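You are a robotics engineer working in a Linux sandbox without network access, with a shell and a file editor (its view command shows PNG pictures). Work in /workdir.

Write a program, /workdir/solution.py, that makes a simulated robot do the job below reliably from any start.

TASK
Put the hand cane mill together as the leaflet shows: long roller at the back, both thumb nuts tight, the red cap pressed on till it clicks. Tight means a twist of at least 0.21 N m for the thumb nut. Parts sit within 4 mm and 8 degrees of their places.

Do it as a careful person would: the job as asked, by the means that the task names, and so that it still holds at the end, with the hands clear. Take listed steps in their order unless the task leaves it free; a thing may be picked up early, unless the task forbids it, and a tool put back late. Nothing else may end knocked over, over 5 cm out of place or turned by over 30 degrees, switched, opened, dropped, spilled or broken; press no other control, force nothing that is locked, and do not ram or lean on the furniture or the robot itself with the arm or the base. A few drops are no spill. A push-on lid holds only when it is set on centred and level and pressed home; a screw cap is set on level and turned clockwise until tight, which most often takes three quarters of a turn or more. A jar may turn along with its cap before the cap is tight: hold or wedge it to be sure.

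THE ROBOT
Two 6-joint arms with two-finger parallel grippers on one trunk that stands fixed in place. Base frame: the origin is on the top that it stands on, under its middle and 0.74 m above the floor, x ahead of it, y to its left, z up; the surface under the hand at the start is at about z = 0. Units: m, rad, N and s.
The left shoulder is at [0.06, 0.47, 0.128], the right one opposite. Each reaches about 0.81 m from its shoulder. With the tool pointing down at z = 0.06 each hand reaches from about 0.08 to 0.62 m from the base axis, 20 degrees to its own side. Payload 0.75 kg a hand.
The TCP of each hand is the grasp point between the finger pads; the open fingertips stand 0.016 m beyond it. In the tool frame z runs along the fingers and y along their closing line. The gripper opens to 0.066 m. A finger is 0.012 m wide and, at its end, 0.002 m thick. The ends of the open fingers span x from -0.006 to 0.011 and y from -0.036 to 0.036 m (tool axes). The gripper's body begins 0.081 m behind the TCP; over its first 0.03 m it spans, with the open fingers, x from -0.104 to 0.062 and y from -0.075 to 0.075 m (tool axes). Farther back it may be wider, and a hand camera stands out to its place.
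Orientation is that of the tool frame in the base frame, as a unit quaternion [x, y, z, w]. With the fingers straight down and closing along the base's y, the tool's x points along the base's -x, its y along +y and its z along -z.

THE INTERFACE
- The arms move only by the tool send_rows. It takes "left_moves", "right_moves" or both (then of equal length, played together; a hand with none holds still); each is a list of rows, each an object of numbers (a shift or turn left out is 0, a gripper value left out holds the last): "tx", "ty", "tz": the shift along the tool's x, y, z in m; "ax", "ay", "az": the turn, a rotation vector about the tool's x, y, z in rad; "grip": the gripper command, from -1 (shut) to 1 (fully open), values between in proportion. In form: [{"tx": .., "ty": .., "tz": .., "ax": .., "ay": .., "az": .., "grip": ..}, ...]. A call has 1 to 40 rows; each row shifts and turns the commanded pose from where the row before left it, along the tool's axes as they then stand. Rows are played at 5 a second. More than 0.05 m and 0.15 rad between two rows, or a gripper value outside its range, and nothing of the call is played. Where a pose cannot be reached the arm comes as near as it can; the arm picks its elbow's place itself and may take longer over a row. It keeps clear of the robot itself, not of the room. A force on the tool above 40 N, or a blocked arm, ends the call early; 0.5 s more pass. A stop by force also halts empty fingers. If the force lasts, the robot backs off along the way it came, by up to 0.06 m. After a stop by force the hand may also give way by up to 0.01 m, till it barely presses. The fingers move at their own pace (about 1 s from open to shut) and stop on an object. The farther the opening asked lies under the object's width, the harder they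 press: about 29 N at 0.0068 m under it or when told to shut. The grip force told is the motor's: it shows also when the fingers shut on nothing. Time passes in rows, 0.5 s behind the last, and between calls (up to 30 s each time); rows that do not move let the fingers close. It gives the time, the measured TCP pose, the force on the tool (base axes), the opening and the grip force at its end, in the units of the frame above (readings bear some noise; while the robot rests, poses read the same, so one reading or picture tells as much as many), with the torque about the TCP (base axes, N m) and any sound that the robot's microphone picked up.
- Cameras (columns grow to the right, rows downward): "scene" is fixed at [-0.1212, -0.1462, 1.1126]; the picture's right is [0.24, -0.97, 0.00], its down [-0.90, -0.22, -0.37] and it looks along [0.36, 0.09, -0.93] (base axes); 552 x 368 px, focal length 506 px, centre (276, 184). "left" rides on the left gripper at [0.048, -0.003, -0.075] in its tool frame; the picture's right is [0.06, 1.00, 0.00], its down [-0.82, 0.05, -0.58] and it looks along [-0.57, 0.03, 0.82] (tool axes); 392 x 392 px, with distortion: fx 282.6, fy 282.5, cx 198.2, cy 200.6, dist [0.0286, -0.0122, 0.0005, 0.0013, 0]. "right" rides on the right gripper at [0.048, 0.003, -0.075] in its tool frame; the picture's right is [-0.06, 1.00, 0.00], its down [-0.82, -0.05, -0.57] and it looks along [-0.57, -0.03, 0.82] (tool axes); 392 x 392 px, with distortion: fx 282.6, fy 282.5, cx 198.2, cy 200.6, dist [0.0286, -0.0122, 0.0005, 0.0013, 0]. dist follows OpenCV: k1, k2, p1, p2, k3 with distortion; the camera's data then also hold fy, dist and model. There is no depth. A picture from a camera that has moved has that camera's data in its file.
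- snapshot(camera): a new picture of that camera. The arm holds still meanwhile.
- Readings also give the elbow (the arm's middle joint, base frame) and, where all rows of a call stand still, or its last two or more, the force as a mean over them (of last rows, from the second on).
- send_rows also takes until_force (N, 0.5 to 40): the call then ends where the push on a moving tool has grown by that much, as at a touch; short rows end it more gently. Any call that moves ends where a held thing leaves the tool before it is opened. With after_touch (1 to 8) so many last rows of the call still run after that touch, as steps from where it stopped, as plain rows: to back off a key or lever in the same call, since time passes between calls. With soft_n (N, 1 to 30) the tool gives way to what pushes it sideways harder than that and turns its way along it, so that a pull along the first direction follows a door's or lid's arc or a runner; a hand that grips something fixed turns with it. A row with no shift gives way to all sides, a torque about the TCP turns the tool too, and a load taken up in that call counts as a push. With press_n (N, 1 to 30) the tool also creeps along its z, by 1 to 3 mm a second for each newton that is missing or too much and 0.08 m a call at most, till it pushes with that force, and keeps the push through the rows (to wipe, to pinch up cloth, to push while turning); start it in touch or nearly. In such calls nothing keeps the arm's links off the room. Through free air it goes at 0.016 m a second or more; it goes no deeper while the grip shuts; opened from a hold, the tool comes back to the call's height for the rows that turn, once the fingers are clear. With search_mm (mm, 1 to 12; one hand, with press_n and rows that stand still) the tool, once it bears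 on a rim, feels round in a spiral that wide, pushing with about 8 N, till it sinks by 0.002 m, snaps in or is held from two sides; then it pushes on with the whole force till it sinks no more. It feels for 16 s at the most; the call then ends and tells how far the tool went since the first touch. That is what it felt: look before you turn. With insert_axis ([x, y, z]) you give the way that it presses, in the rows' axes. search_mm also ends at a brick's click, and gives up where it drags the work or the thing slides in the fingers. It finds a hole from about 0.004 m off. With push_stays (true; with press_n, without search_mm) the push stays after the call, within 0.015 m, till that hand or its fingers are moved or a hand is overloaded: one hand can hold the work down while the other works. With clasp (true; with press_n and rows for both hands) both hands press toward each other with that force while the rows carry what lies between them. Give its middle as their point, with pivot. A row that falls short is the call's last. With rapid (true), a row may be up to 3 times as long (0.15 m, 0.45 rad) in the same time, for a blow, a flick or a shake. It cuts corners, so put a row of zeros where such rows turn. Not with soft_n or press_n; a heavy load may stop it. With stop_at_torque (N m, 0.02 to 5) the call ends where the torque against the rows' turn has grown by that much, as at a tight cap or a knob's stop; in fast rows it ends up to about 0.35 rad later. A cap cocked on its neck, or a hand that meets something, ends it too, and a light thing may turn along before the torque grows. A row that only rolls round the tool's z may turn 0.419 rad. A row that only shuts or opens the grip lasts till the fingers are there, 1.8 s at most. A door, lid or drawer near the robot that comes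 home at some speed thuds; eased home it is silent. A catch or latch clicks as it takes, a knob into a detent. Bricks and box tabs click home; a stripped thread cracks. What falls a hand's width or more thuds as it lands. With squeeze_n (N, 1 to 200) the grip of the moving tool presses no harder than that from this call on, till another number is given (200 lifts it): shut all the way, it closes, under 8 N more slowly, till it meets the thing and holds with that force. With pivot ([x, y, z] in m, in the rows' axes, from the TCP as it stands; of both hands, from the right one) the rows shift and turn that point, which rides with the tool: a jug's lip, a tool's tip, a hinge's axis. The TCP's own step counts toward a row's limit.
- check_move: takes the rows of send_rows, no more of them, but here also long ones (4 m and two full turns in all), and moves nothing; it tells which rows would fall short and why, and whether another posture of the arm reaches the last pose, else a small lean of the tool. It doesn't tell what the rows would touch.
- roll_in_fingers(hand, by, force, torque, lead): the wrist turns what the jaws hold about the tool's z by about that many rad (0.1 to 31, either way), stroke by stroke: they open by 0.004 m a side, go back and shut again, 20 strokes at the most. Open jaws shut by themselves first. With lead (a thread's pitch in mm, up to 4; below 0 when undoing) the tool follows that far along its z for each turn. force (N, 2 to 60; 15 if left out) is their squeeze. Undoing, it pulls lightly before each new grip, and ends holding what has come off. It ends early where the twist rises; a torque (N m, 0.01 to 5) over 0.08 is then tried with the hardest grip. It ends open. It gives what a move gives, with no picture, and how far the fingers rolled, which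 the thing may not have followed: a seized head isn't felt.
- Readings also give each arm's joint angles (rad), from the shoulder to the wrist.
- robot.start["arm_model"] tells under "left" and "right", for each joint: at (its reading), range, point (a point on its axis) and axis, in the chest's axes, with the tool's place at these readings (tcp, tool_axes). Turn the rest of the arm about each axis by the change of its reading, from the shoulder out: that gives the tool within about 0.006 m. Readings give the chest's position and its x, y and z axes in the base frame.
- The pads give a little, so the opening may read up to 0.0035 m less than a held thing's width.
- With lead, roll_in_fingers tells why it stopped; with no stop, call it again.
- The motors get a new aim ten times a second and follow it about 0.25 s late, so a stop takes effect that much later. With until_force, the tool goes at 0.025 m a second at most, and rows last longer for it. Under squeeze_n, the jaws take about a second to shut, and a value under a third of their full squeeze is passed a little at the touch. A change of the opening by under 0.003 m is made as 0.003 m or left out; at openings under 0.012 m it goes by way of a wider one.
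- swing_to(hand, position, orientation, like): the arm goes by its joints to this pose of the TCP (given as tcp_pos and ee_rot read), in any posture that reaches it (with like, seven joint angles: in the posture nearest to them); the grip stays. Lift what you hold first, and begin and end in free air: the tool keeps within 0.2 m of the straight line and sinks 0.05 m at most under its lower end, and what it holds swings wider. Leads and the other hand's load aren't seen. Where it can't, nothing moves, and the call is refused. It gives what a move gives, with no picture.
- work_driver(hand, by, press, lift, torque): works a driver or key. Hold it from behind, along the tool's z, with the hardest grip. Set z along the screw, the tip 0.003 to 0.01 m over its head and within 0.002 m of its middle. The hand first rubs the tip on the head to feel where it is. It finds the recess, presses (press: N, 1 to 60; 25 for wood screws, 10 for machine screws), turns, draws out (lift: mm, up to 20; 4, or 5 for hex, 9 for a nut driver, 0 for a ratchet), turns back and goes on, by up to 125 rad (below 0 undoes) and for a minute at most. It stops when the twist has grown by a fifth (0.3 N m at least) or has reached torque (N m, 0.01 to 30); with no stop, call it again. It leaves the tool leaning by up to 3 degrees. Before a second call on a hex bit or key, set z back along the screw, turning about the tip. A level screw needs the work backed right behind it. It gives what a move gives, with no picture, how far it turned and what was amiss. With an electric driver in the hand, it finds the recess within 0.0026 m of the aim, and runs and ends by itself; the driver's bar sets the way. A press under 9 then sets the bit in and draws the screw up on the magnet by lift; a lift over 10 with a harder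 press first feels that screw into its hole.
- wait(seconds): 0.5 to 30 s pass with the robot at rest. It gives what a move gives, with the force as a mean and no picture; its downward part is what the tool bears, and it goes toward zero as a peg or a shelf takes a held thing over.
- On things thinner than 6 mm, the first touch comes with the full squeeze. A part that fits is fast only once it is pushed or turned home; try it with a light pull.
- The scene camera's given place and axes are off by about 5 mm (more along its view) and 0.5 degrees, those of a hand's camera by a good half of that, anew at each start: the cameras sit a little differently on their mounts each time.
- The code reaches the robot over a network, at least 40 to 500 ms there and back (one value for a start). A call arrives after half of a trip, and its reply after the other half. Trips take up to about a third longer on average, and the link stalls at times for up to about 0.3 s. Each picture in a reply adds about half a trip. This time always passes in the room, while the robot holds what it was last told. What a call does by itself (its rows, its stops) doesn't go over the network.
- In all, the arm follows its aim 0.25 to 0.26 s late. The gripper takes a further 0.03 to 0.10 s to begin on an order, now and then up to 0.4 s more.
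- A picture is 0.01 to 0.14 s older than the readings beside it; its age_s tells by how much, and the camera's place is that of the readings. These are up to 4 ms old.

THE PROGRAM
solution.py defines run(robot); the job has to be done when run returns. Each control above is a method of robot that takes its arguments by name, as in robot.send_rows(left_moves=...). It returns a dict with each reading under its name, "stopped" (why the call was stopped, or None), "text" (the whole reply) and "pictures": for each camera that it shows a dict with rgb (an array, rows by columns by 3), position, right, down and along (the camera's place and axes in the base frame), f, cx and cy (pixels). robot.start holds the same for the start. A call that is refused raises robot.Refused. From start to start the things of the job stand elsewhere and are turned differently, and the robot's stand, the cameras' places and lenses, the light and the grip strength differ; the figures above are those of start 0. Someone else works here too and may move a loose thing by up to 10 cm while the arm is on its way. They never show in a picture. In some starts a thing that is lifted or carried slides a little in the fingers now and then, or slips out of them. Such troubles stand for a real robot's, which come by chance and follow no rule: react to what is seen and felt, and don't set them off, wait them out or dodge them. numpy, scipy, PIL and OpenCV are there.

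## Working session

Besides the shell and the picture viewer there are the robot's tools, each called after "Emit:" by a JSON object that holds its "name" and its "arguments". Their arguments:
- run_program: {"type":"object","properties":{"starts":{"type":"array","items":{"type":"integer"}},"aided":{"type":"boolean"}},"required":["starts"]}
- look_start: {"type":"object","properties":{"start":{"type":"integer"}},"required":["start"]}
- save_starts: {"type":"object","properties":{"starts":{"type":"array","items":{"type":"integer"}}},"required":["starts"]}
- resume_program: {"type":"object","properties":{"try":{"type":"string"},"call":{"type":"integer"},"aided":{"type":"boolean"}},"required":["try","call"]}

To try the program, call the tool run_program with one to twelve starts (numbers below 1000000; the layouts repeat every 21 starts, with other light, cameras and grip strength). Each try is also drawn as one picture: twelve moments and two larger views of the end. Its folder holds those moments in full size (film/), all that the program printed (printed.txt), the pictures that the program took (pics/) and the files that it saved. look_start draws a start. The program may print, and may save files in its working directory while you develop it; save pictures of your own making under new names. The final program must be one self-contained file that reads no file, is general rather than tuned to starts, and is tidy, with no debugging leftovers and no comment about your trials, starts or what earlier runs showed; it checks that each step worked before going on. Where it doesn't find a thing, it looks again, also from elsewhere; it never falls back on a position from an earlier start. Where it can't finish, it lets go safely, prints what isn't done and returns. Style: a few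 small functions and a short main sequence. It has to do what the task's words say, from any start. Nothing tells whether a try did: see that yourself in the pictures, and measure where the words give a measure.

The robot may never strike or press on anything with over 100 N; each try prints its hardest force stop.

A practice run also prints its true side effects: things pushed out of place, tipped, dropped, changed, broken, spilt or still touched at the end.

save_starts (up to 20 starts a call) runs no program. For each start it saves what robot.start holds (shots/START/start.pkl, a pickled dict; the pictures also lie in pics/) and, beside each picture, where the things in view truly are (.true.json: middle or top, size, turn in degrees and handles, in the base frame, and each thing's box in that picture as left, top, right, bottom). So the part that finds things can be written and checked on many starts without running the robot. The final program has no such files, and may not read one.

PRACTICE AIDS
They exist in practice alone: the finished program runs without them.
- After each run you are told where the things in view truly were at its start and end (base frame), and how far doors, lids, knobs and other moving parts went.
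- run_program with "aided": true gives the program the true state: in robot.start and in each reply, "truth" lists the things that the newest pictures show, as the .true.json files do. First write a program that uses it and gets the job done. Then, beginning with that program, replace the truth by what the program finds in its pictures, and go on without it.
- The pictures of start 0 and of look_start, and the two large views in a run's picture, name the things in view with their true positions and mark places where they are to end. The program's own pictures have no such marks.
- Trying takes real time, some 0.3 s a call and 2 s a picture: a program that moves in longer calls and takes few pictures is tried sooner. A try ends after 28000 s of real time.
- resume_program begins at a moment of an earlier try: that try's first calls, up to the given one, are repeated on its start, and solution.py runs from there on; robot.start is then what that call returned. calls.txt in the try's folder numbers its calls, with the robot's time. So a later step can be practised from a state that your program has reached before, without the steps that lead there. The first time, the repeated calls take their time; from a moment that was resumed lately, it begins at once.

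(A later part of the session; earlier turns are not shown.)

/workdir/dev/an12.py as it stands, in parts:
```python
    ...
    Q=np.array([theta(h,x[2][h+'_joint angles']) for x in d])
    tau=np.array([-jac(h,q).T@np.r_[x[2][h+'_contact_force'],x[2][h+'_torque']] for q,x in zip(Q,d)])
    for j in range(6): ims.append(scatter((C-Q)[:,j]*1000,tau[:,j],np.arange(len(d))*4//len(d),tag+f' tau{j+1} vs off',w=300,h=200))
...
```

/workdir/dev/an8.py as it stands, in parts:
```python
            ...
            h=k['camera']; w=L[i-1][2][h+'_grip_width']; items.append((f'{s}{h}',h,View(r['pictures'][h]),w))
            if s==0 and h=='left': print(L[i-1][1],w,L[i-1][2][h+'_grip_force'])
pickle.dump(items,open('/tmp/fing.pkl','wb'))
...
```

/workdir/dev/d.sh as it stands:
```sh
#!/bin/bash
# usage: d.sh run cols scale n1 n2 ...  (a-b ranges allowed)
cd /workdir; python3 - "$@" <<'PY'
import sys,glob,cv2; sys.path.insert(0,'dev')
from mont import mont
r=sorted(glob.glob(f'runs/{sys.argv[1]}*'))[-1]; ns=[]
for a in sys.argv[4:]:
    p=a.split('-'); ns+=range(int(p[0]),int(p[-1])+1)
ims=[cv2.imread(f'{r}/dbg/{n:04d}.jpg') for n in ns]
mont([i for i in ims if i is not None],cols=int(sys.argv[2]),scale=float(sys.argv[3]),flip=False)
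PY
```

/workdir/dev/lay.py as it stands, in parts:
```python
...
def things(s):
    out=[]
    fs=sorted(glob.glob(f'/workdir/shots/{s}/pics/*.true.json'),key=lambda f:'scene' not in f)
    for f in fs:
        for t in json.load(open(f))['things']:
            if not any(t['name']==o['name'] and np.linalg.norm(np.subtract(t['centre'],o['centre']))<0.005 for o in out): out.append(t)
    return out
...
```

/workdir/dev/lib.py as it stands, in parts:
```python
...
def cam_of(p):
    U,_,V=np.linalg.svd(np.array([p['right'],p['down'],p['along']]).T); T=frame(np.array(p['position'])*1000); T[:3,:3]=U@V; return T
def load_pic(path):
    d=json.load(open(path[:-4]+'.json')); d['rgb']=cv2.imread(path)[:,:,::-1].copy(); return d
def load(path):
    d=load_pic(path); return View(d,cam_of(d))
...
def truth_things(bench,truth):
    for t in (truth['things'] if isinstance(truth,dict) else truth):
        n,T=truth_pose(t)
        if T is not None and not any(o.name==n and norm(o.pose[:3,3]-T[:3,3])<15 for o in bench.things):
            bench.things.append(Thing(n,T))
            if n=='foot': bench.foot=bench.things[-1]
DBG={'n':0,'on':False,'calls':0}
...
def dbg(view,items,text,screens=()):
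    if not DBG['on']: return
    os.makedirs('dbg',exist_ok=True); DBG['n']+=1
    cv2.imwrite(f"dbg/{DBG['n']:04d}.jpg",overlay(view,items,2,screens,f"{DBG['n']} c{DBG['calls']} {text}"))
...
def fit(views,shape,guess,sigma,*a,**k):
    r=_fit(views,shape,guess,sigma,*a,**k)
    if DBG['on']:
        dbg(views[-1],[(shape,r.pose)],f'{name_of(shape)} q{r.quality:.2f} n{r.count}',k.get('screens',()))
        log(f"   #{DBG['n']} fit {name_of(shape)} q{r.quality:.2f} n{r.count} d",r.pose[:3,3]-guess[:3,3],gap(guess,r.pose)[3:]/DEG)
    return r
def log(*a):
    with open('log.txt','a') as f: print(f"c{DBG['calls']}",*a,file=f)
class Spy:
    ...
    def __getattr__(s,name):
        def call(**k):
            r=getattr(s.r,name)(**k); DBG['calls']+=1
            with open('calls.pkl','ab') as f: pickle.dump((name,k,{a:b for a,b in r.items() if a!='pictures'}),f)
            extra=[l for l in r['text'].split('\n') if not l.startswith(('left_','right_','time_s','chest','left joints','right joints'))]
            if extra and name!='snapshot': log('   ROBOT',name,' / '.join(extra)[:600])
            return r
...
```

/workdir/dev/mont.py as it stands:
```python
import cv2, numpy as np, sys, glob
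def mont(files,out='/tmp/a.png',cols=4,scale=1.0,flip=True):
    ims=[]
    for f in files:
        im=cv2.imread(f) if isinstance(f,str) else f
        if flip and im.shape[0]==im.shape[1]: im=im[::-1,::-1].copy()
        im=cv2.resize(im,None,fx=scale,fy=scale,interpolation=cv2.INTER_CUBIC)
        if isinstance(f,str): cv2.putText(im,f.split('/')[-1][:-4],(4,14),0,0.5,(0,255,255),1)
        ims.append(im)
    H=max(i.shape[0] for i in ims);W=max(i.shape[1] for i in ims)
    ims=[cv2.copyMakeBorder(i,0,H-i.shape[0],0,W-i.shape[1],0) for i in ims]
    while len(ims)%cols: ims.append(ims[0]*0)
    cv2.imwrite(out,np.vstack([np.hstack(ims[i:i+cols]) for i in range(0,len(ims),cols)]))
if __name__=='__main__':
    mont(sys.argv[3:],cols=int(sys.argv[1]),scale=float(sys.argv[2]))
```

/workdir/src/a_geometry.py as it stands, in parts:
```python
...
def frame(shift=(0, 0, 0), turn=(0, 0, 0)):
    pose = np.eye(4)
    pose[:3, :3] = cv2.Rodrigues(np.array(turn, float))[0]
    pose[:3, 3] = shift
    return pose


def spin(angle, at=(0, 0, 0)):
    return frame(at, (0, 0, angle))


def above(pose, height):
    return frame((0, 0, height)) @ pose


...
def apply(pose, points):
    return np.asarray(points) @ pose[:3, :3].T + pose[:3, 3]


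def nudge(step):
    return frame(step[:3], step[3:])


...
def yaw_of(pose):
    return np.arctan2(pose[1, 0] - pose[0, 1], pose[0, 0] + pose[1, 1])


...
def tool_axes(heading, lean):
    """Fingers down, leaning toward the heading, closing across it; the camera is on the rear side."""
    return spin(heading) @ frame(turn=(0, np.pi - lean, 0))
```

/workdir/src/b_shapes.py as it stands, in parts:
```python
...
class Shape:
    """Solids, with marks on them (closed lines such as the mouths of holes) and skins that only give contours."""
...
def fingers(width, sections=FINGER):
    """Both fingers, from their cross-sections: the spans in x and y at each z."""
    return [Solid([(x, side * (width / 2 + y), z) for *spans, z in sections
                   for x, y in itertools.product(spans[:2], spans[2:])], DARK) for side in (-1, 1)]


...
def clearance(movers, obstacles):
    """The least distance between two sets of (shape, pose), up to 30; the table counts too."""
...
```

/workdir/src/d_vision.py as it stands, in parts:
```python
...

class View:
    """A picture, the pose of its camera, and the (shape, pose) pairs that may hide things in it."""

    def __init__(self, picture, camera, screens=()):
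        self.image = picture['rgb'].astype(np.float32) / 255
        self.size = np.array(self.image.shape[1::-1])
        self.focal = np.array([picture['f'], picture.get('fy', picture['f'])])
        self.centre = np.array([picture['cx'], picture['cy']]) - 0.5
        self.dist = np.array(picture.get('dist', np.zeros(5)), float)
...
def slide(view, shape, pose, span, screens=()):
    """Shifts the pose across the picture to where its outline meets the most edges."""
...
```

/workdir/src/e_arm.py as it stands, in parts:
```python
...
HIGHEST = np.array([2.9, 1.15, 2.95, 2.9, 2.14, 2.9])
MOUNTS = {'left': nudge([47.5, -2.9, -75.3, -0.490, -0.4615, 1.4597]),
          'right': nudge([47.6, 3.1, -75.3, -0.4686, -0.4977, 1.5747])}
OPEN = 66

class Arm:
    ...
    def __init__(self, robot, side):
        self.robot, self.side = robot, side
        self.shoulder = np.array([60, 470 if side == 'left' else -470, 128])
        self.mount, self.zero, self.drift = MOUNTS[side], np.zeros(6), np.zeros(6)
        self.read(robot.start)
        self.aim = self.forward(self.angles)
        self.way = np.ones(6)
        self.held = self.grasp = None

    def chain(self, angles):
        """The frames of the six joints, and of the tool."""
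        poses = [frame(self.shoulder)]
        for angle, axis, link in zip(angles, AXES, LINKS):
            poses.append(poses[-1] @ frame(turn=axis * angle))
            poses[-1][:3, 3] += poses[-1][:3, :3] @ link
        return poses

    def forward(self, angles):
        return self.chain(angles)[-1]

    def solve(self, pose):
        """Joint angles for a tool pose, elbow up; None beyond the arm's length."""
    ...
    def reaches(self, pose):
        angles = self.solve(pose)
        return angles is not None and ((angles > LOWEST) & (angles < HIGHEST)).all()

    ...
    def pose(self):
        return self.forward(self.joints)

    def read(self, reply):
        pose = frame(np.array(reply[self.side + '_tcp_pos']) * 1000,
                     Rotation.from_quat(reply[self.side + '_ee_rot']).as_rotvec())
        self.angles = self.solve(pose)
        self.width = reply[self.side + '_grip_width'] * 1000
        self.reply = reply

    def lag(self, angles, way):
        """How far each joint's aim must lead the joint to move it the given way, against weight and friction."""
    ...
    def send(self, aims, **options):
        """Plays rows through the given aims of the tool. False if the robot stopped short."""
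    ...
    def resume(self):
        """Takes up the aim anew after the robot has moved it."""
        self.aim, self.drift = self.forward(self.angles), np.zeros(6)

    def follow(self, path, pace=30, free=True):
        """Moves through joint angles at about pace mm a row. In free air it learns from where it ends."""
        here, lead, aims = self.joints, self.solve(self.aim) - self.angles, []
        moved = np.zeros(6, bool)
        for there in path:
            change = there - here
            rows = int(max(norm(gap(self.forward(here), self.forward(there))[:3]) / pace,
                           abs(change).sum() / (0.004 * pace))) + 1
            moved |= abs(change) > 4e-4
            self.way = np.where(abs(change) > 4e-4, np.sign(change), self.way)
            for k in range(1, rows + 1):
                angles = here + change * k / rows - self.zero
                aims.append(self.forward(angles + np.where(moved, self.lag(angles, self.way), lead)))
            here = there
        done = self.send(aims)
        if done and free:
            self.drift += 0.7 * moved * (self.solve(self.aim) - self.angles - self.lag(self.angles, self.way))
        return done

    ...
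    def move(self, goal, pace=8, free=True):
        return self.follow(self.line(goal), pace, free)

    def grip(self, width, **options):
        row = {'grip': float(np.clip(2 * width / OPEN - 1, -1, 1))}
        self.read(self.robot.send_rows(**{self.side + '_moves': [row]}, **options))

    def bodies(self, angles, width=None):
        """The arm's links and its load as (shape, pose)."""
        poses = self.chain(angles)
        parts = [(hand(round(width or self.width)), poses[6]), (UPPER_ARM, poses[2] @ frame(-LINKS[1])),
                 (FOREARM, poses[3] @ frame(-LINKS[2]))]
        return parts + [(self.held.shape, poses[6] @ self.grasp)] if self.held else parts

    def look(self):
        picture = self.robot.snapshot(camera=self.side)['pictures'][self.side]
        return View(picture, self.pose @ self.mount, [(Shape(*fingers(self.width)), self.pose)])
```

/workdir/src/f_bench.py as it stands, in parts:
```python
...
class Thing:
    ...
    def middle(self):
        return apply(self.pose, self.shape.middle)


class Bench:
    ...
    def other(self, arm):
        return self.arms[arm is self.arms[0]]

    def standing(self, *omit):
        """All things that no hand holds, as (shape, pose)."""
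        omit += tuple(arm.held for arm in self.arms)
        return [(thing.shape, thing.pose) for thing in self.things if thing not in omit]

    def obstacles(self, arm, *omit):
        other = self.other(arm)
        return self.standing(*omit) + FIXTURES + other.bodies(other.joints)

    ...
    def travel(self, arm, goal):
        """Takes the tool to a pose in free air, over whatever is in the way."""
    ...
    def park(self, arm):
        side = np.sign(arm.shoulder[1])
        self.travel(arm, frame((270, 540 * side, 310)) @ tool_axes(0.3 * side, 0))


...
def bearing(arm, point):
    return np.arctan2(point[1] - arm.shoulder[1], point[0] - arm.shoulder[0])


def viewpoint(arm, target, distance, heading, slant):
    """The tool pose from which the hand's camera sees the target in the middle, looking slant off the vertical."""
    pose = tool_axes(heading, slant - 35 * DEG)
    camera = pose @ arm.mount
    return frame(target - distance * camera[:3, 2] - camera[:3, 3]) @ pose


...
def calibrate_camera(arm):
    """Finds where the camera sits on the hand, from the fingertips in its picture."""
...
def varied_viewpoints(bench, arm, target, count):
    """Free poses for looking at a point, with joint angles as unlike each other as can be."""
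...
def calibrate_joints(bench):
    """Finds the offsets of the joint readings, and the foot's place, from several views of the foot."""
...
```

View /tmp/a.png

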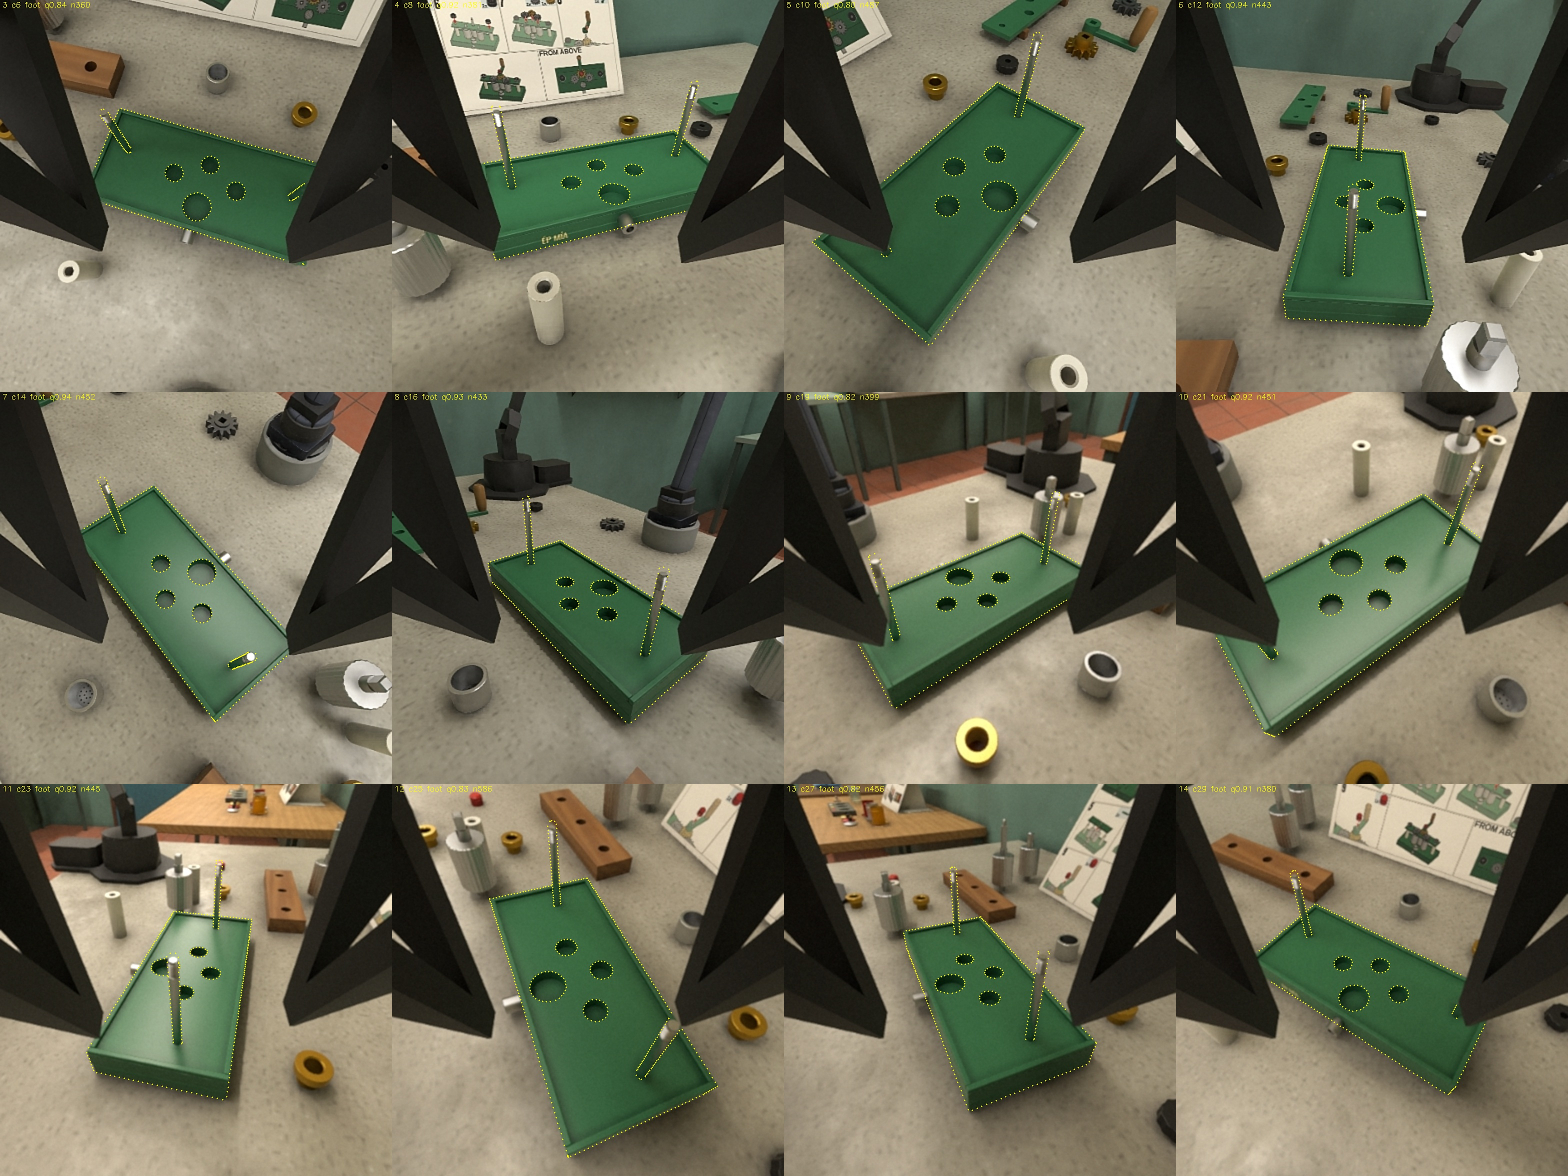

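```bash
cd /workdir/dev && cat > an14.py <<'EOF'
from lib import *
class R: start=pickle.load(open('/workdir/shots/2/start.pkl','rb'))
run=sorted(glob.glob('/workdir/runs/012*'))[0]
calls=[]; f=open(run+'/calls.pkl','rb')
while 1:
    try: calls.append(pickle.load(f))
    except EOFError: break
true=spin(-94*DEG,(266,56,0))@frame((0,8,0))
for side in('left','right'):
    a=Arm(R,side); fs=sorted(glob.glob(f'{run}/pics/*{side}.png'))[1:]; S=[]
    for i,fn in enumerate(fs):
        n=int(os.path.basename(fn)[:3]); p=load_pic(fn); pose=cam_of(p)@inv(MOUNTS[side])
        if i==0:
            v=View(p,pose@a.mount); r=fit([v],Shape(*fingers(65.9,FINGER[:2])),pose,[3,3,4,.004,.004,.004],v.camera,spans=(30,15,6,3,2,2)); a.mount=inv(r.pose)@v.camera; continue
        a.read(calls[n-2][2]); q=a.solve(pose)
        v=View(p,pose@a.mount,[(Shape(*fingers(66)),pose)])
        r=fit([v],SHAPES['foot'],true,[15,15,15,.05,.05,.08],start=slide(v,SHAPES['foot'],true,40),spans=(12,8,5,3,2,2))
        qt=a.solve(true@inv(r.pose)@pose)
        print(side,n,p['age_s'],'moved',((q-a.angles)*1000).round(0),'q',q,'off',((qt-q)*1000).round(0))
EOF
python3 an14.py
```

```text
left 8 0.085 moved [  472.   590. -1091.  -594.   665.  -224.] q [-1.16  0.43  0.87 -0.31  1.89 -1.44] off [ 58. -19.  23. -88.  40.  47.]Traceback (most recent call last):
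  File "/workdir/dev/an14.py", line 15, in <module>
    a.read(calls[n-2][2]); q=a.solve(pose)
    ~~~~~~^^^^^^^^^^^^^^^
  File "/workdir/src/e_arm.py", line 63, in read
    pose = frame(np.array(reply[self.side + '_tcp_pos']) * 1000,
                          ~~~~~^^^^^^^^^^^^^^^^^^^^^^^^
KeyError: 'left_tcp_pos'
```

```bash
cd /workdir/dev && head -8 ../runs/012*/calls.txt | cut -c1-150; python3 - <<'EOF'
s=open('an14.py').read()
s=s.replace("n=int(os.path.basename(fn)[:3]);","n=[j for j,c in enumerate(calls) if c[0]=='snapshot' and c[1]['camera']==side][i];").replace("calls[n-2]","calls[n-1]")
open('an14.py','w').write(s)
EOF
python3 an14.py
```

```text
1 0.1 s snapshot
2 0.5 s snapshot
3 4.8 s send_rows
4 13.0 s send_rows
5 21.3 s send_rows
6 21.5 s snapshot
7 27.9 s send_rows
8 28.2 s snapshot
left 5 0.085 moved [-1. -0. -0.  3. -2.  1.] q [-1.16  0.43  0.87 -0.31  1.89 -1.44] off [ 58. -19.  23. -88.  40.  47.]
left 7 0.108 moved [-1.  0.  1.  3. -1. -0.] q [-1.63 -0.16  1.96  0.29  1.22 -1.22] off [ 50. -23.  30. -72.  11.  39.]
left 9 0.091 moved [-0. -1.  0. -1. -2.  6.] q [-1.12  0.    1.74 -0.    1.41 -0.02] off [ 47.   3.   3. -68.  35.  36.]
left 11 0.082 moved [-1. -0.  1. -1. -4. -1.] q [-0.59 -0.22  2.02 -0.29  1.22  1.19] off [ 46.  26. -20. -66.  50.  37.]
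left 13 0.097 moved [-1.  3. -3.  3.  0.  1.] q [-1.06  0.35  1.02  0.32  1.84  1.4 ] off [ 36.   4.  -1. -61.  32.  22.]
left 15 0.077 moved [-1.  0.  3. -2. -5.  1.] q [-0.53  0.35  1.29 -0.28  1.57  1.87] off [ 32.  29. -34. -59.  56.  18.]
right 18 0.086 moved [ 2. -7. 12. -2. -8. -2.] q [ 0.74  0.79  0.5   0.31  1.88 -1.66] off [  2. -25.  67. -16. -46.  -4.]
right 20 0.084 moved [ 2. -2.  3. -4. -2.  2.] q [ 1.    0.75  0.55 -0.02  1.82 -1.49] off [  4.  -5.  18. -17. -19.   5.]
right 22 0.099 moved [ 2. -2.  2.  1. -3.  3.] q [ 0.82  0.07  1.67  0.25  1.23 -1.03] off [  5.   1.  13. -16. -17.   1.]
right 24 0.099 moved [ 3.  0.  1. -4. -3.  3.] q [ 1.2   0.35  1.25 -0.02  1.56  0.02] off [  8.  -1.   7. -19. -13.   7.]
right 26 0.096 moved [ 4. -1.  1. -4.  0.  5.] q [ 1.22 -0.13  1.92 -0.01  1.07  0.05] off [ 10.   3.   5. -20. -13.  10.]
right 28 0.085 moved [ 3. -1.  1. -3. -1.  2.] q [1.38 0.38 1.04 0.   1.73 0.79] off [  8.   3.   2. -17. -13.  10.]
```

```bash
cd /workdir/src && python3 - <<'EOF'
s=open('e_arm.py').read()
a=s.index("MOUNTS = "); b=s.index("OPEN = 66")
s=s[:a]+s[b:]
s=s.replace('''        self.mount, self.zero, self.drift = MOUNTS[side], np.zeros(6), np.zeros(6)
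        self.read(robot.start)
        self.aim = self.forward(self.angles)
        self.way = np.ones(6)
''','''        self.zero, self.way = np.zeros(6), np.ones(6)
        self.read(robot.start)
        self.resume()
        self.mount = self.told_mount = inv(self.pose) @ camera_pose(robot.start['pictures'][side])
''')
s=s.replace("done = self.send(aims)","done = self.send(aims + 3 * aims[-1:])")
s=s.replace('''['pictures'][self.side]
''','''['pictures'][self.side]
        self.angles = self.solve(camera_pose(picture) @ inv(self.told_mount))
''')
open('e_arm.py','w').write(s)
s=open('d_vision.py').read()
s=s.replace('''class View:''','''def camera_pose(picture):
    axes = np.array([picture['right'], picture['down'], picture['along']]).T
    return frame(np.array(picture['position']) * 1000, Rotation.from_matrix(axes).as_rotvec())


class View:''')
open('d_vision.py','w').write(s)
EOF
cat > /workdir/solution.py <<'EOF'
import sys; sys.path.insert(0,'/workdir/dev')
from lib import *
def run(robot):
    robot=Spy(robot); DBG['on']=False; b=Bench(robot); truth_things(b,robot.start['truth'])
    foot=b.foot; out=[]; rng=np.random.default_rng(0); res=[]
    for a in b.arms: calibrate_camera(a)
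    for a in b.arms: b.park(a)
    for a in b.arms:
        for k,goal in enumerate(varied_viewpoints(b,a,apply(foot.pose,(0,0,26)),16)):
            b.travel(a,goal)
            for j in range(3 if k%4==0 else 1):
                if j: a.follow([a.joints+(-1)**j*0.03*np.array([1,-1,1,1,-1,1])],5)
                q=a.angles; v=a.look()
                r=fit([v],foot.shape,foot.pose,[15,15,15,.05,.05,.08],start=slide(v,foot.shape,foot.pose,40),spans=(12,8,5,3,2,2))
                out.append((a.side,a.angles,a.way.copy(),a.mount,inv(v.camera)@r.pose,r.quality,j,a.angles-q))
            if k%2==0:
                errs=[]
                for i in range(4): errs.append(gap(goal,a.pose)); a.move(goal,3)
                errs.append(gap(goal,a.pose)); g=above(a.pose,-4); a.move(g,1.5); errs.append(gap(g,a.pose)); res.append(errs)
        b.park(a)
    pickle.dump((foot.pose,out),open('data.pkl','wb'))
    print(np.sqrt((np.array(res)**2).mean(0))*[1,1,1,1000,1000,1000])
EOF
```

```text
(no output)
```

Emit:
{"name": "run_program", "arguments": {"starts": [2,4], "aided": true}}

```text
start 2: the program ran to its end; ended at 336 s after 152 calls; force stops 0; side effects: none; picture: runs/013_start2/film.png
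truly, at the start (base frame, m): mill foot middle [0.266, 0.056, 0.061], turned -94.0 degrees; bush middle [0.398, -0.049, 0.011], turned -22.0 degrees; long roller middle [0.47, 0.342, 0.07], turned 164.0 degrees; drive gear middle [0.277, -0.279, 0.012], turned 80.0 degrees; bush middle [0.287, 0.333, 0.011], turned -63.0 degrees; short roller middle [0.554, 0.37, 0.052], turned 95.0 degrees; gear middle [0.033, -0.114, 0.008], turned 13.0 degrees; bush middle [0.173, 0.396, 0.011], turned -124.0 degrees; short roller middle [0.219, 0.252, 0.052], turned -6.0 degrees; gear middle [0.257, -0.467, 0.008], turned -113.0 degrees; spacer middle [0.139, 0.164, 0.034], turned 12.0 degrees; spacer middle [0.236, 0.304, 0.034], turned 5.0 degrees; strainer cup middle [0.427, 0.075, 0.015], turned 86.0 degrees; bearing plate middle [0.391, -0.329, 0.018], turned -94.0 degrees; crank middle [0.249, -0.343, 0.032], turned 176.0 degrees; thumb nut middle [0.349, -0.157, 0.008], turned -8.0 degrees
truly, at the end (base frame, m): mill foot middle [0.266, 0.056, 0.061], turned -94.0 degrees; bush middle [0.398, -0.049, 0.011], turned -22.0 degrees; long roller middle [0.47, 0.342, 0.07], turned 164.0 degrees; drive gear middle [0.277, -0.279, 0.012], turned 80.0 degrees; bush middle [0.287, 0.333, 0.011], turned -63.0 degrees; short roller middle [0.554, 0.37, 0.052], turned 95.0 degrees; gear middle [0.033, -0.114, 0.008], turned 13.0 degrees; bush middle [0.173, 0.396, 0.011], turned -124.0 degrees; short roller middle [0.219, 0.252, 0.052], turned -6.0 degrees; gear middle [0.257, -0.467, 0.008], turned -113.0 degrees; spacer middle [0.139, 0.164, 0.034], turned 12.0 degrees; spacer middle [0.236, 0.304, 0.034], turned 5.0 degrees; strainer cup middle [0.427, 0.075, 0.015],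 turned 86.0 degrees; bearing plate middle [0.391, -0.329, 0.018], turned -94.0 degrees; crank middle [0.249, -0.343, 0.032], turned 176.0 degrees; thumb nut middle [0.349, -0.157, 0.008], turned -8.0 degrees
[[ 6.22  1.43  3.15  9.73 10.77  4.88]
 [ 0.98  0.8   1.43  5.15  2.94  3.49]
 [ 0.62  0.52  1.11  4.08  3.86  4.16]
 [ 0.86  0.5   1.32  3.92  4.06  3.33]
 [ 1.16  0.73  1.19  5.25  4.27  3.53]
 [ 0.35  0.36  1.41  1.45  3.6   2.51]]

start 4: the program ran to its end; ended at 351 s after 162 calls; force stops 0; side effects: none; picture: runs/013_start4/film.png
truly, at the start (base frame, m): mill foot middle [0.27, -0.034, 0.061], turned -96.0 degrees; bush middle [0.057, 0.221, 0.011], turned -6.0 degrees; long roller middle [0.529, 0.205, 0.07], turned 50.0 degrees; drive gear middle [0.48, -0.389, 0.012], turned -10.0 degrees; bush middle [0.395, 0.409, 0.011], turned -79.0 degrees; short roller middle [0.534, 0.288, 0.052], turned -133.0 degrees; gear middle [0.239, -0.231, 0.008], turned -106.0 degrees; bush middle [0.119, 0.348, 0.011], turned -15.0 degrees; short roller middle [0.451, 0.055, 0.052], turned -141.0 degrees; spacer middle [0.486, -0.004, 0.034], turned 99.0 degrees; spacer middle [0.439, -0.015, 0.034], turned 159.0 degrees; strainer cup middle [0.269, 0.402, 0.015], turned 18.0 degrees; bearing plate middle [0.398, -0.402, 0.018], turned -92.0 degrees; crank middle [0.413, -0.14, 0.032], turned 79.0 degrees; thumb nut middle [0.133, -0.254, 0.008], turned 13.0 degrees; thumb nut middle [0.193, -0.326, 0.008], turned -30.0 degrees
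truly, at the end (base frame, m): mill foot middle [0.27, -0.034, 0.061], turned -96.0 degrees; bush middle [0.057, 0.221, 0.011], turned -6.0 degrees; long roller middle [0.529, 0.205, 0.07], turned 50.0 degrees; drive gear middle [0.48, -0.389, 0.012], turned -10.0 degrees; bush middle [0.395, 0.409, 0.011], turned -79.0 degrees; short roller middle [0.534, 0.288, 0.052], turned -133.0 degrees; gear middle [0.239, -0.231, 0.008], turned -106.0 degrees; bush middle [0.119, 0.348, 0.011], turned -15.0 degrees; short roller middle [0.451, 0.055, 0.052], turned -141.0 degrees; gear middle [0.233, -0.491, 0.008], turned 28.0 degrees; spacer middle [0.486, -0.004, 0.034], turned 99.0 degrees; spacer middle [0.439, -0.015, 0.034], turned 159.0 degrees; strainer cup middle [0.269, 0.402, 0.015], turned 18.0 degrees; bearing plate middle [0.398, -0.402, 0.018], turned -92.0 degrees; crank middle [0.413, -0.14, 0.032], turned 79.0 degrees; thumb nut middle [0.133, -0.254, 0.008], turned 13.0 degrees
[[ 5.13  2.83  2.93  6.76 11.69  6.72]
 [ 0.77  0.7   1.41  3.65  4.04  2.95]
 [ 0.99  0.92  1.57  7.41  3.24  3.82]
 [ 0.84  1.09  1.68  4.87  3.68  3.64]
 [ 0.86  0.81  2.07  5.41  4.27  2.67]
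 [ 0.55  0.45  1.22  2.92  2.89  1.29]]
```

```bash
cd /workdir/dev && cat > an15.py <<'EOF'
from lib import *
class R: start=pickle.load(open('/workdir/shots/2/start.pkl','rb'))
A={s:Arm(R,s) for s in('left','right')}
def torques(a,q):
    P=a.chain(q); org=[P[0][:3,3],P[1][:3,3],P[2][:3,3],P[3][:3,3],P[4][:3,3],P[5][:3,3]]
    ax=[P[i+1][:3,:3]@AXES[i] for i in range(6)]
    masses=[(0.8,(P[1][:3,3]+2*P[2][:3,3])/3,2),(0.9,(P[2][:3,3]+P[3][:3,3])/2,3),(0.65,apply(P[6],(-22,0,-112)),6)]
    return np.array([sum(m*np.cross(p-org[j],[0,0,-9.81e-3])@ax[j] for m,p,n in masses if j<n) for j in range(6)])
for run in sys.argv[1:]:
  foot,D=pickle.load(open(f'/workdir/runs/{run}/data.pkl','rb')); D=[d for d in D if d[5]>.6]
  tq=[torques(A[d[0]],d[1]) for d in D]; print(run,len(D),'moved rms',np.sqrt(np.mean([d[7]**2 for d in D],0))*1000)
  for opts in ('','m','f','b','w','mf','mb','mfb','mfbw'):
    def mis(x):
        place=spin(x[2],(*x[:2],0)); r=[]
        for d,t in zip(D,tq):
            k=int(d[0]=='right'); p=x[3+30*k:][:30].reshape(5,6)
            q=d[1]+p[0]+('f' in opts)*p[2]*t+('b' in opts)*p[3]*np.tanh(t/.03)-('w' in opts)*p[4]*d[2]
            r.append(gap(place,A[d[0]].forward(q)@d[3]@nudge(p[1]*('m' in opts)*[200,200,200,1,1,1])@d[4])/[.6,.6,1,.004,.004,.003])
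        return np.concatenate(r+[x[3:]/np.tile(np.repeat([.04,.005,.02,.01,.01],6),2)])
    x=np.r_[foot[:2,3],yaw_of(foot),np.zeros(60)]
    o=least_squares(mis,x,x_scale='jac',max_nfev=8); e=o.fun[:-60].reshape(-1,6)*[.6,.6,1,4,4,3]; L=np.array([d[0]=='left' for d in D])
    print(f'{opts:5s}',e[L].std(0),e[~L].std(0),o.x[:2]-foot[:2,3])
    if opts=='mfbw': print((o.x[3:].reshape(10,6)*1000).round(1))
EOF
python3 an15.py 013_start2 013_start4
```

```text
013_start2 40 moved rms [2.35 2.85 4.67 2.56 2.97 1.69]
      [0.64 0.39 0.68 4.14 4.73 2.36] [0.4  0.5  1.07 2.   2.03 1.41] [-0.94 -0.23]
m     [0.4  0.27 0.64 4.09 2.45 1.24] [0.41 0.27 0.86 1.31 2.32 1.24] [-1.41 -0.99]
f     [0.45 0.42 0.67 4.42 4.34 2.6 ] [0.41 0.39 0.76 2.29 2.2  1.38] [-1.73 -0.19]
b     [0.48 0.43 0.67 4.42 4.35 2.66] [0.39 0.24 1.06 2.55 2.06 1.42] [-1.66 -0.13]
w     [0.61 0.38 0.67 4.18 4.65 2.42] [0.31 0.46 1.08 2.03 2.03 1.34] [-0.93 -0.07]
mf    [0.33 0.29 0.61 4.03 2.38 1.4 ] [0.37 0.24 0.66 1.18 2.37 1.22] [-2.56 -0.62]
mb    [0.37 0.29 0.63 4.05 2.4  1.46] [0.39 0.23 0.89 1.2  2.38 1.3 ] [-1.98 -0.82]
mfb   [0.33 0.29 0.61 3.95 2.36 1.33] [0.35 0.22 0.68 1.21 2.43 1.28] [-2.72 -0.74]
mfbw  [0.34 0.29 0.61 3.94 2.35 1.37] [0.27 0.21 0.66 1.17 2.15 1.26] [-2.55 -0.45]
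[[ 29.7  -4.3  -5.  -63.2  34.4  -1.2]
 [  1.5  -1.8   4.9   1.4  -5.   -4. ]
 [  0.    0.4   3.4   7.7  -9.7   0.2]
 [  0.   -0.3  -0.3  -0.7  -0.    2.1]
 [ -0.2   0.4   0.4   0.    0.2  -0.3]
 [  9.4  -1.5  57.7 -18.4 -13.4 -10.6]
 [ -5.5  -7.2  -0.7  -2.3   0.5   1.8]
 [ -0.    0.2 -16.2  -0.5  16.8   0.1]
 [  0.   -0.1   3.6   0.6   0.2   0.7]
 [  0.   -0.6  -1.2   0.1  -0.6   0. ]]
013_start4 42 moved rms [1.61 4.52 6.74 0.85 2.63 2.02]
      [0.53 0.53 0.68 2.25 1.56 0.76] [0.57 0.96 1.25 2.71 4.02 2.45] [2.04 3.04]
m     [0.32 0.3  0.42 1.62 1.37 0.76] [0.38 0.37 1.08 2.62 2.83 1.97] [3.53 1.94]
f     [0.35 0.38 0.44 1.88 2.44 0.99] [0.59 0.8  1.06 2.55 3.97 2.14] [0.46 2.75]
b     [0.47 0.44 0.78 1.73 1.82 0.84] [0.54 0.96 1.17 2.73 3.95 2.26] [1.47 2.98]
w     [0.53 0.51 0.69 2.29 1.53 1.02] [0.54 0.95 1.23 2.65 3.93 2.46] [1.94 3.05]
mf    [0.31 0.29 0.37 1.61 1.54 0.8 ] [0.35 0.39 1.03 2.75 2.81 1.78] [3.02 2.04]
mb    [0.32 0.26 0.45 1.53 1.39 0.85] [0.35 0.38 1.06 2.75 2.83 1.79] [3.36 1.94]
mfb   [0.3  0.26 0.37 1.57 1.58 0.86] [0.34 0.4  1.04 2.75 2.77 1.76] [2.94 2.18]
mfbw  [0.27 0.24 0.35 1.53 1.59 0.81] [0.33 0.38 1.04 2.65 2.71 1.76] [3.07 2.08]
[[  7.8  -2.8   5.4   3.   -0.7   7. ]
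 [  3.8  -3.3   1.5  -1.7   1.2  -0.1]
 [ -0.    0.4   1.    0.9  -0.5   0.4]
 [ -0.   -0.2   0.3  -0.9  -0.9   3. ]
 [ -0.    0.1  -0.3   0.1  -0.6   0.2]
 [ -5.6  -4.8  20.7  34.5 -38.3 -20.2]
 [ -7.   -3.9   1.5   2.4   1.6   2.6]
 [ -0.   -0.2  -4.1   3.7   4.1  -0.4]
 [  0.   -0.3   1.3   0.1   0.3  -3.5]
 [ -0.1   0.4   1.   -0.1   0.8  -0.7]]
```

```bash
cd /workdir/src && python3 - <<'EOF'
s=open('e_arm.py').read()
s=s.replace('''        self.resume()
        self.mount''','''        self.aim, self.drift = self.pose, np.zeros(6)
        self.mount''')
s=s.replace('''    def follow(self''','''    def rezero(self):
        """Gives the robot a known aim that leaves the arm where it is, in free air."""
        self.aim, self.drift = self.forward(self.angles + self.lag(self.angles, 0) - self.drift), np.zeros(6)
        self.read(self.robot.swing_to(hand=self.side, position=(self.aim[:3, 3] / 1000).tolist(),
                                      orientation=Rotation.from_matrix(self.aim[:3, :3]).as_quat().tolist(),
                                      like=self.reply[self.side + '_joint angles']))

    def follow(self''')
open('e_arm.py','w').write(s)
EOF
cat > ../dev/proto.py <<'EOF'
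from lib import *
def setup(robot):
    robot=Spy(robot); b=Bench(robot); truth_things(b,robot.start['truth'])
    DBG['on']=False
    for a in b.arms: calibrate_camera(a); a.rezero()
    for a in b.arms: b.park(a)
    calibrate_joints(b); DBG['on']=True
    return b
def state(b,path):
    pickle.dump(([(a.zero,a.mount,a.told_mount,a.aim,a.drift,a.way,a.grasp,b.things.index(a.held) if a.held else None) for a in b.arms],[(t.name,t.pose,t.fitted) for t in b.things]),open(path,'wb'))
    log('STATE',path)
def restore(robot,path):
    A,T=pickle.load(open(path,'rb')); st=robot.start
    st['pictures']={s:dict(position=[0,0,0],right=[1,0,0],down=[0,1,0],along=[0,0,1]) for s in('left','right')}
    robot=Spy(robot); robot.start=st; b=Bench(robot)
    for n,p,f in T: t=Thing(n,p); t.fitted=f; b.things.append(t)
    b.foot=next(t for t in b.things if t.name=='foot')
    for a,v in zip(b.arms,A):
        a.zero,a.mount,a.told_mount,a.aim,a.drift,a.way,a.grasp,h=v; a.held=None if h is None else b.things[h]
    return b
def near(b,name,p): return min((t for t in b.things if t.name==name),key=lambda t:norm(t.middle[:2]-p))
def gpose(point,heading,lean,depth=13): return frame(point)@tool_axes(heading,lean)@frame((-3,0,-depth))
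def sight(b,a,t,span=25,sig=(6,6,1.5,.012,.012,.1)):
    v=a.look(); sc=b.standing(t)
    r=fit([v],t.shape,t.pose,sig,start=slide(v,t.shape,t.pose,span,sc),screens=sc); t.pose=r.pose; return r
def inhand(b,a,v=None,sig=(1.5,.5,1.5,.02,.05,.03)):
    v=v or a.look(); g=a.pose@a.grasp
    r=fit([v],a.held.shape,g,sig,a.pose@frame((3,0,13)),start=slide(v,a.held.shape,g,8),screens=b.standing())
    a.grasp=inv(a.pose)@r.pose; a.held.pose=r.pose; log('in hand',gap(frame((3,0,13),(0,np.pi,0)),a.grasp)/[1,1,1,DEG,DEG,DEG],'w',a.width); return v
def seefoot(b,a,v):
    f=b.foot; sc=b.standing(f)+([(a.held.shape,a.pose@a.grasp)] if a.held else [])
    r=fit([v],f.shape,f.pose,(2,2,2,.008,.008,.008),start=slide(v,f.shape,f.pose,10,sc),screens=sc)
    for t in b.things:
        if t.fitted: t.pose=r.pose@inv(f.pose)@t.pose
    f.pose=r.pose
def take(b,a,t,point,heading,lean,size,depth=13,back=35):
    G=lambda: gpose(apply(t.pose,point),heading() if callable(heading) else heading,lean,depth)
    b.travel(a,above(G(),80)); a.grip(OPEN); sight(b,a,t); a.move(above(G(),back),12); a.grip(min(OPEN,size+18)); sight(b,a,t,12,(2,2,1.5,.01,.01,.05))
    a.move(above(G(),6),6); a.move(G(),2); sight(b,a,t,6,(1,1,1,.005,.005,.03)); log('grasp error',gap(G(),a.pose))
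    if norm(gap(G(),a.pose)[:3])>1.2: a.move(G(),2); log('grasp error',gap(G(),a.pose))
    a.held,a.grasp=t,inv(a.pose)@t.pose
    p=a.pose; a.grip(0); log('shut',a.width,a.reply[a.side+'_grip_force'],gap(p,a.pose)); inhand(b,a)
    a.move(above(a.pose,40),6); log('force',a.reply[a.side+'_contact_force']); inhand(b,a)
def over(b,a,seat,h):
    want=b.foot.pose@above(seat,h); now=a.pose@a.grasp
    return want,want@inv(a.grasp)
def rel(b,a,seat): return gap(b.foot.pose@seat,a.pose@a.grasp)/[1,1,1,DEG,DEG,DEG]
def both(b,a,seat):
    v=a.look(); seefoot(b,a,v); inhand(b,a,v,(.7,.3,.7,.01,.02,.02)); log('REL',rel(b,a,seat),a.reply[a.side+'_contact_force'])
def still(a,n,**k):
    p=a.pose; a.read(a.robot.send_rows(**{a.side+'_moves':[{}]*n},**k)); log('moved',a.pose[:3,3]-p[:3,3],a.reply[a.side+'_contact_force'])
def show(b,a,views=((0,1.45),(0,2.1))):
    o=b.other(a); s=np.sign(a.shoulder[1]); T=gpose((270,10*s,250),-1.2*s,0); b.travel(a,T); c=apply(a.pose@a.grasp,a.held.shape.middle)
    for aside,slant in views:
        for d in (95+a.held.shape.radius*1.2,130+a.held.shape.radius*1.2,170+a.held.shape.radius*1.2):
            g=viewpoint(o,c,d,bearing(o,c)+aside,slant)
            if o.reaches(g) and clearance(o.bodies(o.solve(g)),b.obstacles(o))>12:
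                b.travel(o,g); v=o.look(); dbg(v,[],'show'); P=a.pose@a.grasp
                with open('shown.pkl','ab') as f: pickle.dump((a.held.name,v,P,a.pose,a.width),f)
                break
    b.park(o)
EOF
cat > /workdir/solution.py <<'EOF'
import sys; sys.path.insert(0,'/workdir/dev')
from proto import *
def run(robot):
    b=setup(robot); L,R=b.arms; state(b,'/workdir/dev/s2_cal.pkl')
    t=near(b,'bush',(287,333)); take(b,L,t,(0,0,19),bearing(L,t.middle),0,32)
    show(b,L)
    hd=bearing(L,b.foot.middle)
    seat=frame((*BEARINGS[0],12)); seat=seat@spin(yaw_of(inv(b.foot.pose)@tool_axes(hd,0)@L.grasp))
    b.travel(L,over(b,L,seat,45)[1]); both(b,L,seat)
    for off in ((0,0),(1.5,0),(0,-1.5),(-2.5,0),(0,3)):
        s=frame((*off,0))@seat; log('--- offset',off)
        L.move(over(b,L,s,22)[1],4); both(b,L,seat); L.move(over(b,L,s,17)[1],2); log('pre',rel(b,L,seat))
        L.move(over(b,L,s,9)[1],1.5,False); both(b,L,seat)
        if rel(b,L,seat)[2]>12:
            still(L,5,press_n=8,search_mm=5,insert_axis=list(map(float,-L.pose[2,:3]))); both(b,L,seat); L.resume()
        L.move(above(L.pose,30-rel(b,L,seat)[2]),3); L.rezero()
EOF
```

```text
(no output)
```

Emit:
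{"name": "run_program", "arguments": {"starts": [2], "aided": true}}

```text
start 2: the program crashed; ended at 135 s after 46 calls; force stops 0; side effects: none; picture: runs/014_start2/film.png
truly, at the start (base frame, m): mill foot middle [0.266, 0.056, 0.061], turned -94.0 degrees; bush middle [0.398, -0.049, 0.011], turned -22.0 degrees; long roller middle [0.47, 0.342, 0.07], turned 164.0 degrees; drive gear middle [0.277, -0.279, 0.012], turned 80.0 degrees; bush middle [0.287, 0.333, 0.011], turned -63.0 degrees; short roller middle [0.554, 0.37, 0.052], turned 95.0 degrees; gear middle [0.033, -0.114, 0.008], turned 13.0 degrees; bush middle [0.173, 0.396, 0.011], turned -124.0 degrees; short roller middle [0.219, 0.252, 0.052], turned -6.0 degrees; gear middle [0.257, -0.467, 0.008], turned -113.0 degrees; spacer middle [0.139, 0.164, 0.034], turned 12.0 degrees; spacer middle [0.236, 0.304, 0.034], turned 5.0 degrees; strainer cup middle [0.427, 0.075, 0.015], turned 86.0 degrees; bearing plate middle [0.391, -0.329, 0.018], turned -94.0 degrees; crank middle [0.249, -0.343, 0.032], turned 176.0 degrees; thumb nut middle [0.349, -0.157, 0.008], turned -8.0 degrees
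truly, at the end (base frame, m): mill foot middle [0.266, 0.056, 0.061], turned -94.0 degrees; bush middle [0.398, -0.049, 0.011], turned -22.0 degrees; long roller middle [0.47, 0.342, 0.07], turned 164.0 degrees; drive gear middle [0.277, -0.279, 0.012], turned 80.0 degrees; bush middle [0.333, 0.245, 0.011], turned -66.0 degrees; short roller middle [0.554, 0.37, 0.052], turned 95.0 degrees; gear middle [0.033, -0.114, 0.008], turned 13.0 degrees; bush middle [0.173, 0.396, 0.011], turned -124.0 degrees; short roller middle [0.219, 0.252, 0.052], turned -6.0 degrees; gear middle [0.257, -0.467, 0.008], turned -113.0 degrees; spacer middle [0.139, 0.164, 0.034], turned 12.0 degrees; spacer middle [0.236, 0.304, 0.034], turned 5.0 degrees; strainer cup middle [0.427, 0.075, 0.015], turned 86.0 degrees; bearing plate middle [0.391, -0.329, 0.018], turned -94.0 degrees; crank middle [0.249, -0.343, 0.032], turned 176.0 degrees; thumb nut middle [0.349, -0.157, 0.008], turned -8.0 degrees
Traceback (most recent call last):
  File "solution.py", line 6, in run
    show(b,L)
    ~~~~^^^^^
  File "/workdir/dev/proto.py", line 53, in show
    o=b.other(a); s=np.sign(a.shoulder[1]); T=gpose((270,10*s,250),-1.2*s,0); b.travel(a,T); c=apply(a.pose@a.grasp,a.held.shape.middle)
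                                                                              ~~~~~~~~^^^^^
  File "/workdir/src/f_bench.py", line 47, in travel
    raise Trouble('a pose is out of reach')
lib.Trouble: a pose is out of reach
```

```bash
cd /workdir && cut -c1-330 runs/014*/log.txt | grep -v '  #'; dev/d.sh 014 5 0.48 1-15
```

```text
c33 STATE /workdir/dev/s2_cal.pkl
c42 grasp error [-0.45 -0.04  0.01  0.   -0.    0.  ]
c43 shut 0.0 16.8 [ 0.83 -0.11  0.46 -0.01  0.   -0.  ]
c44 in hand [  0.12   0.12 -18.72   0.06   0.24 -31.9 ] w 0.0
c45 force [-0.2, 0.3, -2.6]
c46 in hand [  0.49   0.1  -18.55   0.03   0.43 -31.89] w 0.0[ WARN:0@0.033] global loadsave.cpp:275 findDecoder imread_('runs/014_start2/dbg/0006.jpg'): can't open/read file: check file path/integrity
[ WARN:0@0.034] global loadsave.cpp:275 findDecoder imread_('runs/014_start2/dbg/0007.jpg'): can't open/read file: check file path/integrity
[ WARN:0@0.034] global loadsave.cpp:275 findDecoder imread_('runs/014_start2/dbg/0008.jpg'): can't open/read file: check file path/integrity
[ WARN:0@0.034] global loadsave.cpp:275 findDecoder imread_('runs/014_start2/dbg/0009.jpg'): can't open/read file: check file path/integrity
[ WARN:0@0.034] global loadsave.cpp:275 findDecoder imread_('runs/014_start2/dbg/0010.jpg'): can't open/read file: check file path/integrity
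[ WARN:0@0.034] global loadsave.cpp:275 findDecoder imread_('runs/014_start2/dbg/0011.jpg'): can't open/read file: check file path/integrity
[ WARN:0@0.034] global loadsave.cpp:275 findDecoder imread_('runs/014_start2/dbg/0012.jpg'): can't open/read file: check file path/integrity
[ WARN:0@0.034] global loadsave.cpp:275 findDecoder imread_('runs/014_start2/dbg/0013.jpg'): can't open/read file: check file path/integrity
[ WARN:0@0.034] global loadsave.cpp:275 findDecoder imread_('runs/014_start2/dbg/0014.jpg'): can't open/read file: check file path/integrity
[ WARN:0@0.034] global loadsave.cpp:275 findDecoder imread_('runs/014_start2/dbg/0015.jpg'): can't open/read file: check file path/integrity
```

View /tmp/a.png

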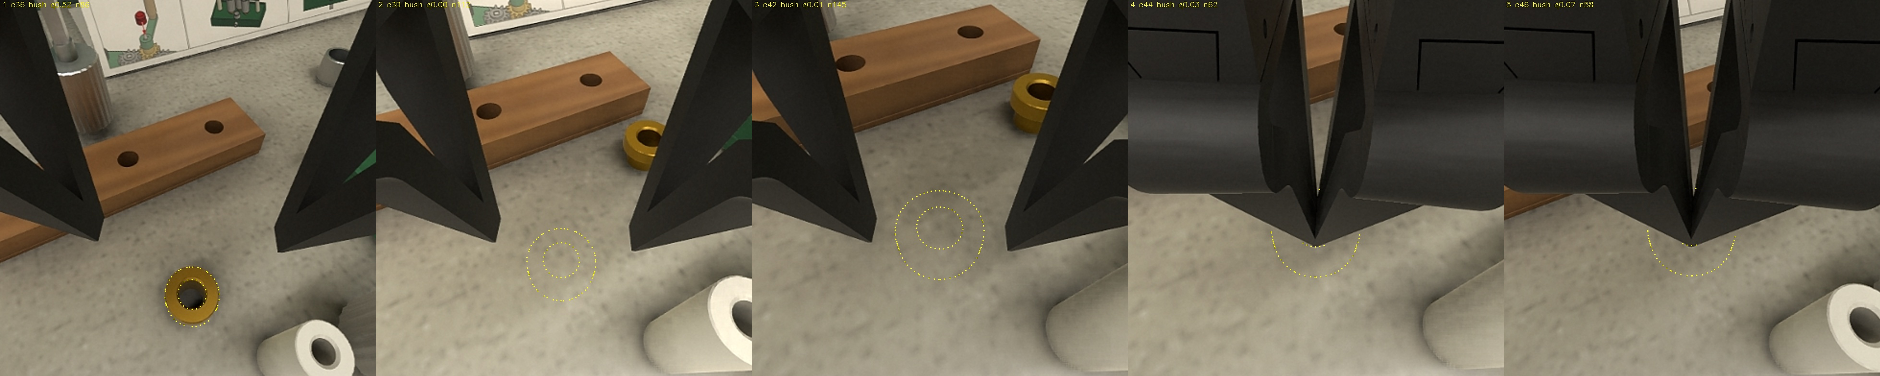

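```bash
cd /workdir && python3 - <<'EOF'
s=open('dev/lib.py').read()
s=s.replace("DBG['calls']+=1\n","DBG['calls']+=1\n            if r.get('truth'): DBG['truth']=r['truth']\n")
open('dev/lib.py','w').write(s)
s=open('dev/proto.py').read()
s=s.replace("a.grip(min(OPEN,size+18)); sight(b,a,t,12,(2,2,1.5,.01,.01,.05))\n","""a.grip(min(OPEN,size+18))
    if sight(b,a,t,12,(2,2,1.5,.01,.01,.05)).quality<0.15:
        a.move(above(a.pose,80)); a.grip(OPEN); a.look(); T=DBG['truth']; T=T['things'] if isinstance(T,dict) else T
        t.pose=min((p for n,p in map(truth_pose,T) if n==t.name),key=lambda p:norm(p[:3,3]-t.pose[:3,3])); log('moved',t.pose[:3,3])
        return take(b,a,t,point,heading,lean,size,depth,back)
""").replace("T=gpose((270,10*s,250),-1.2*s,0)","T=gpose((290,60*s,190),-1.1*s,0)")
open('dev/proto.py','w').write(s)
s=open('dev/d.sh').read().replace('python3 - "$@"','python3 - "$@" 2>/dev/null'); open('dev/d.sh','w').write(s)
s=open('solution.py').read().replace("b=setup(robot); L,R=b.arms; state(b,'/workdir/dev/s2_cal.pkl')","b=restore(robot,'/workdir/dev/s2_cal.pkl'); L,R=b.arms")
open('solution.py','w').write(s)
EOF
```

```text
(no output)
```

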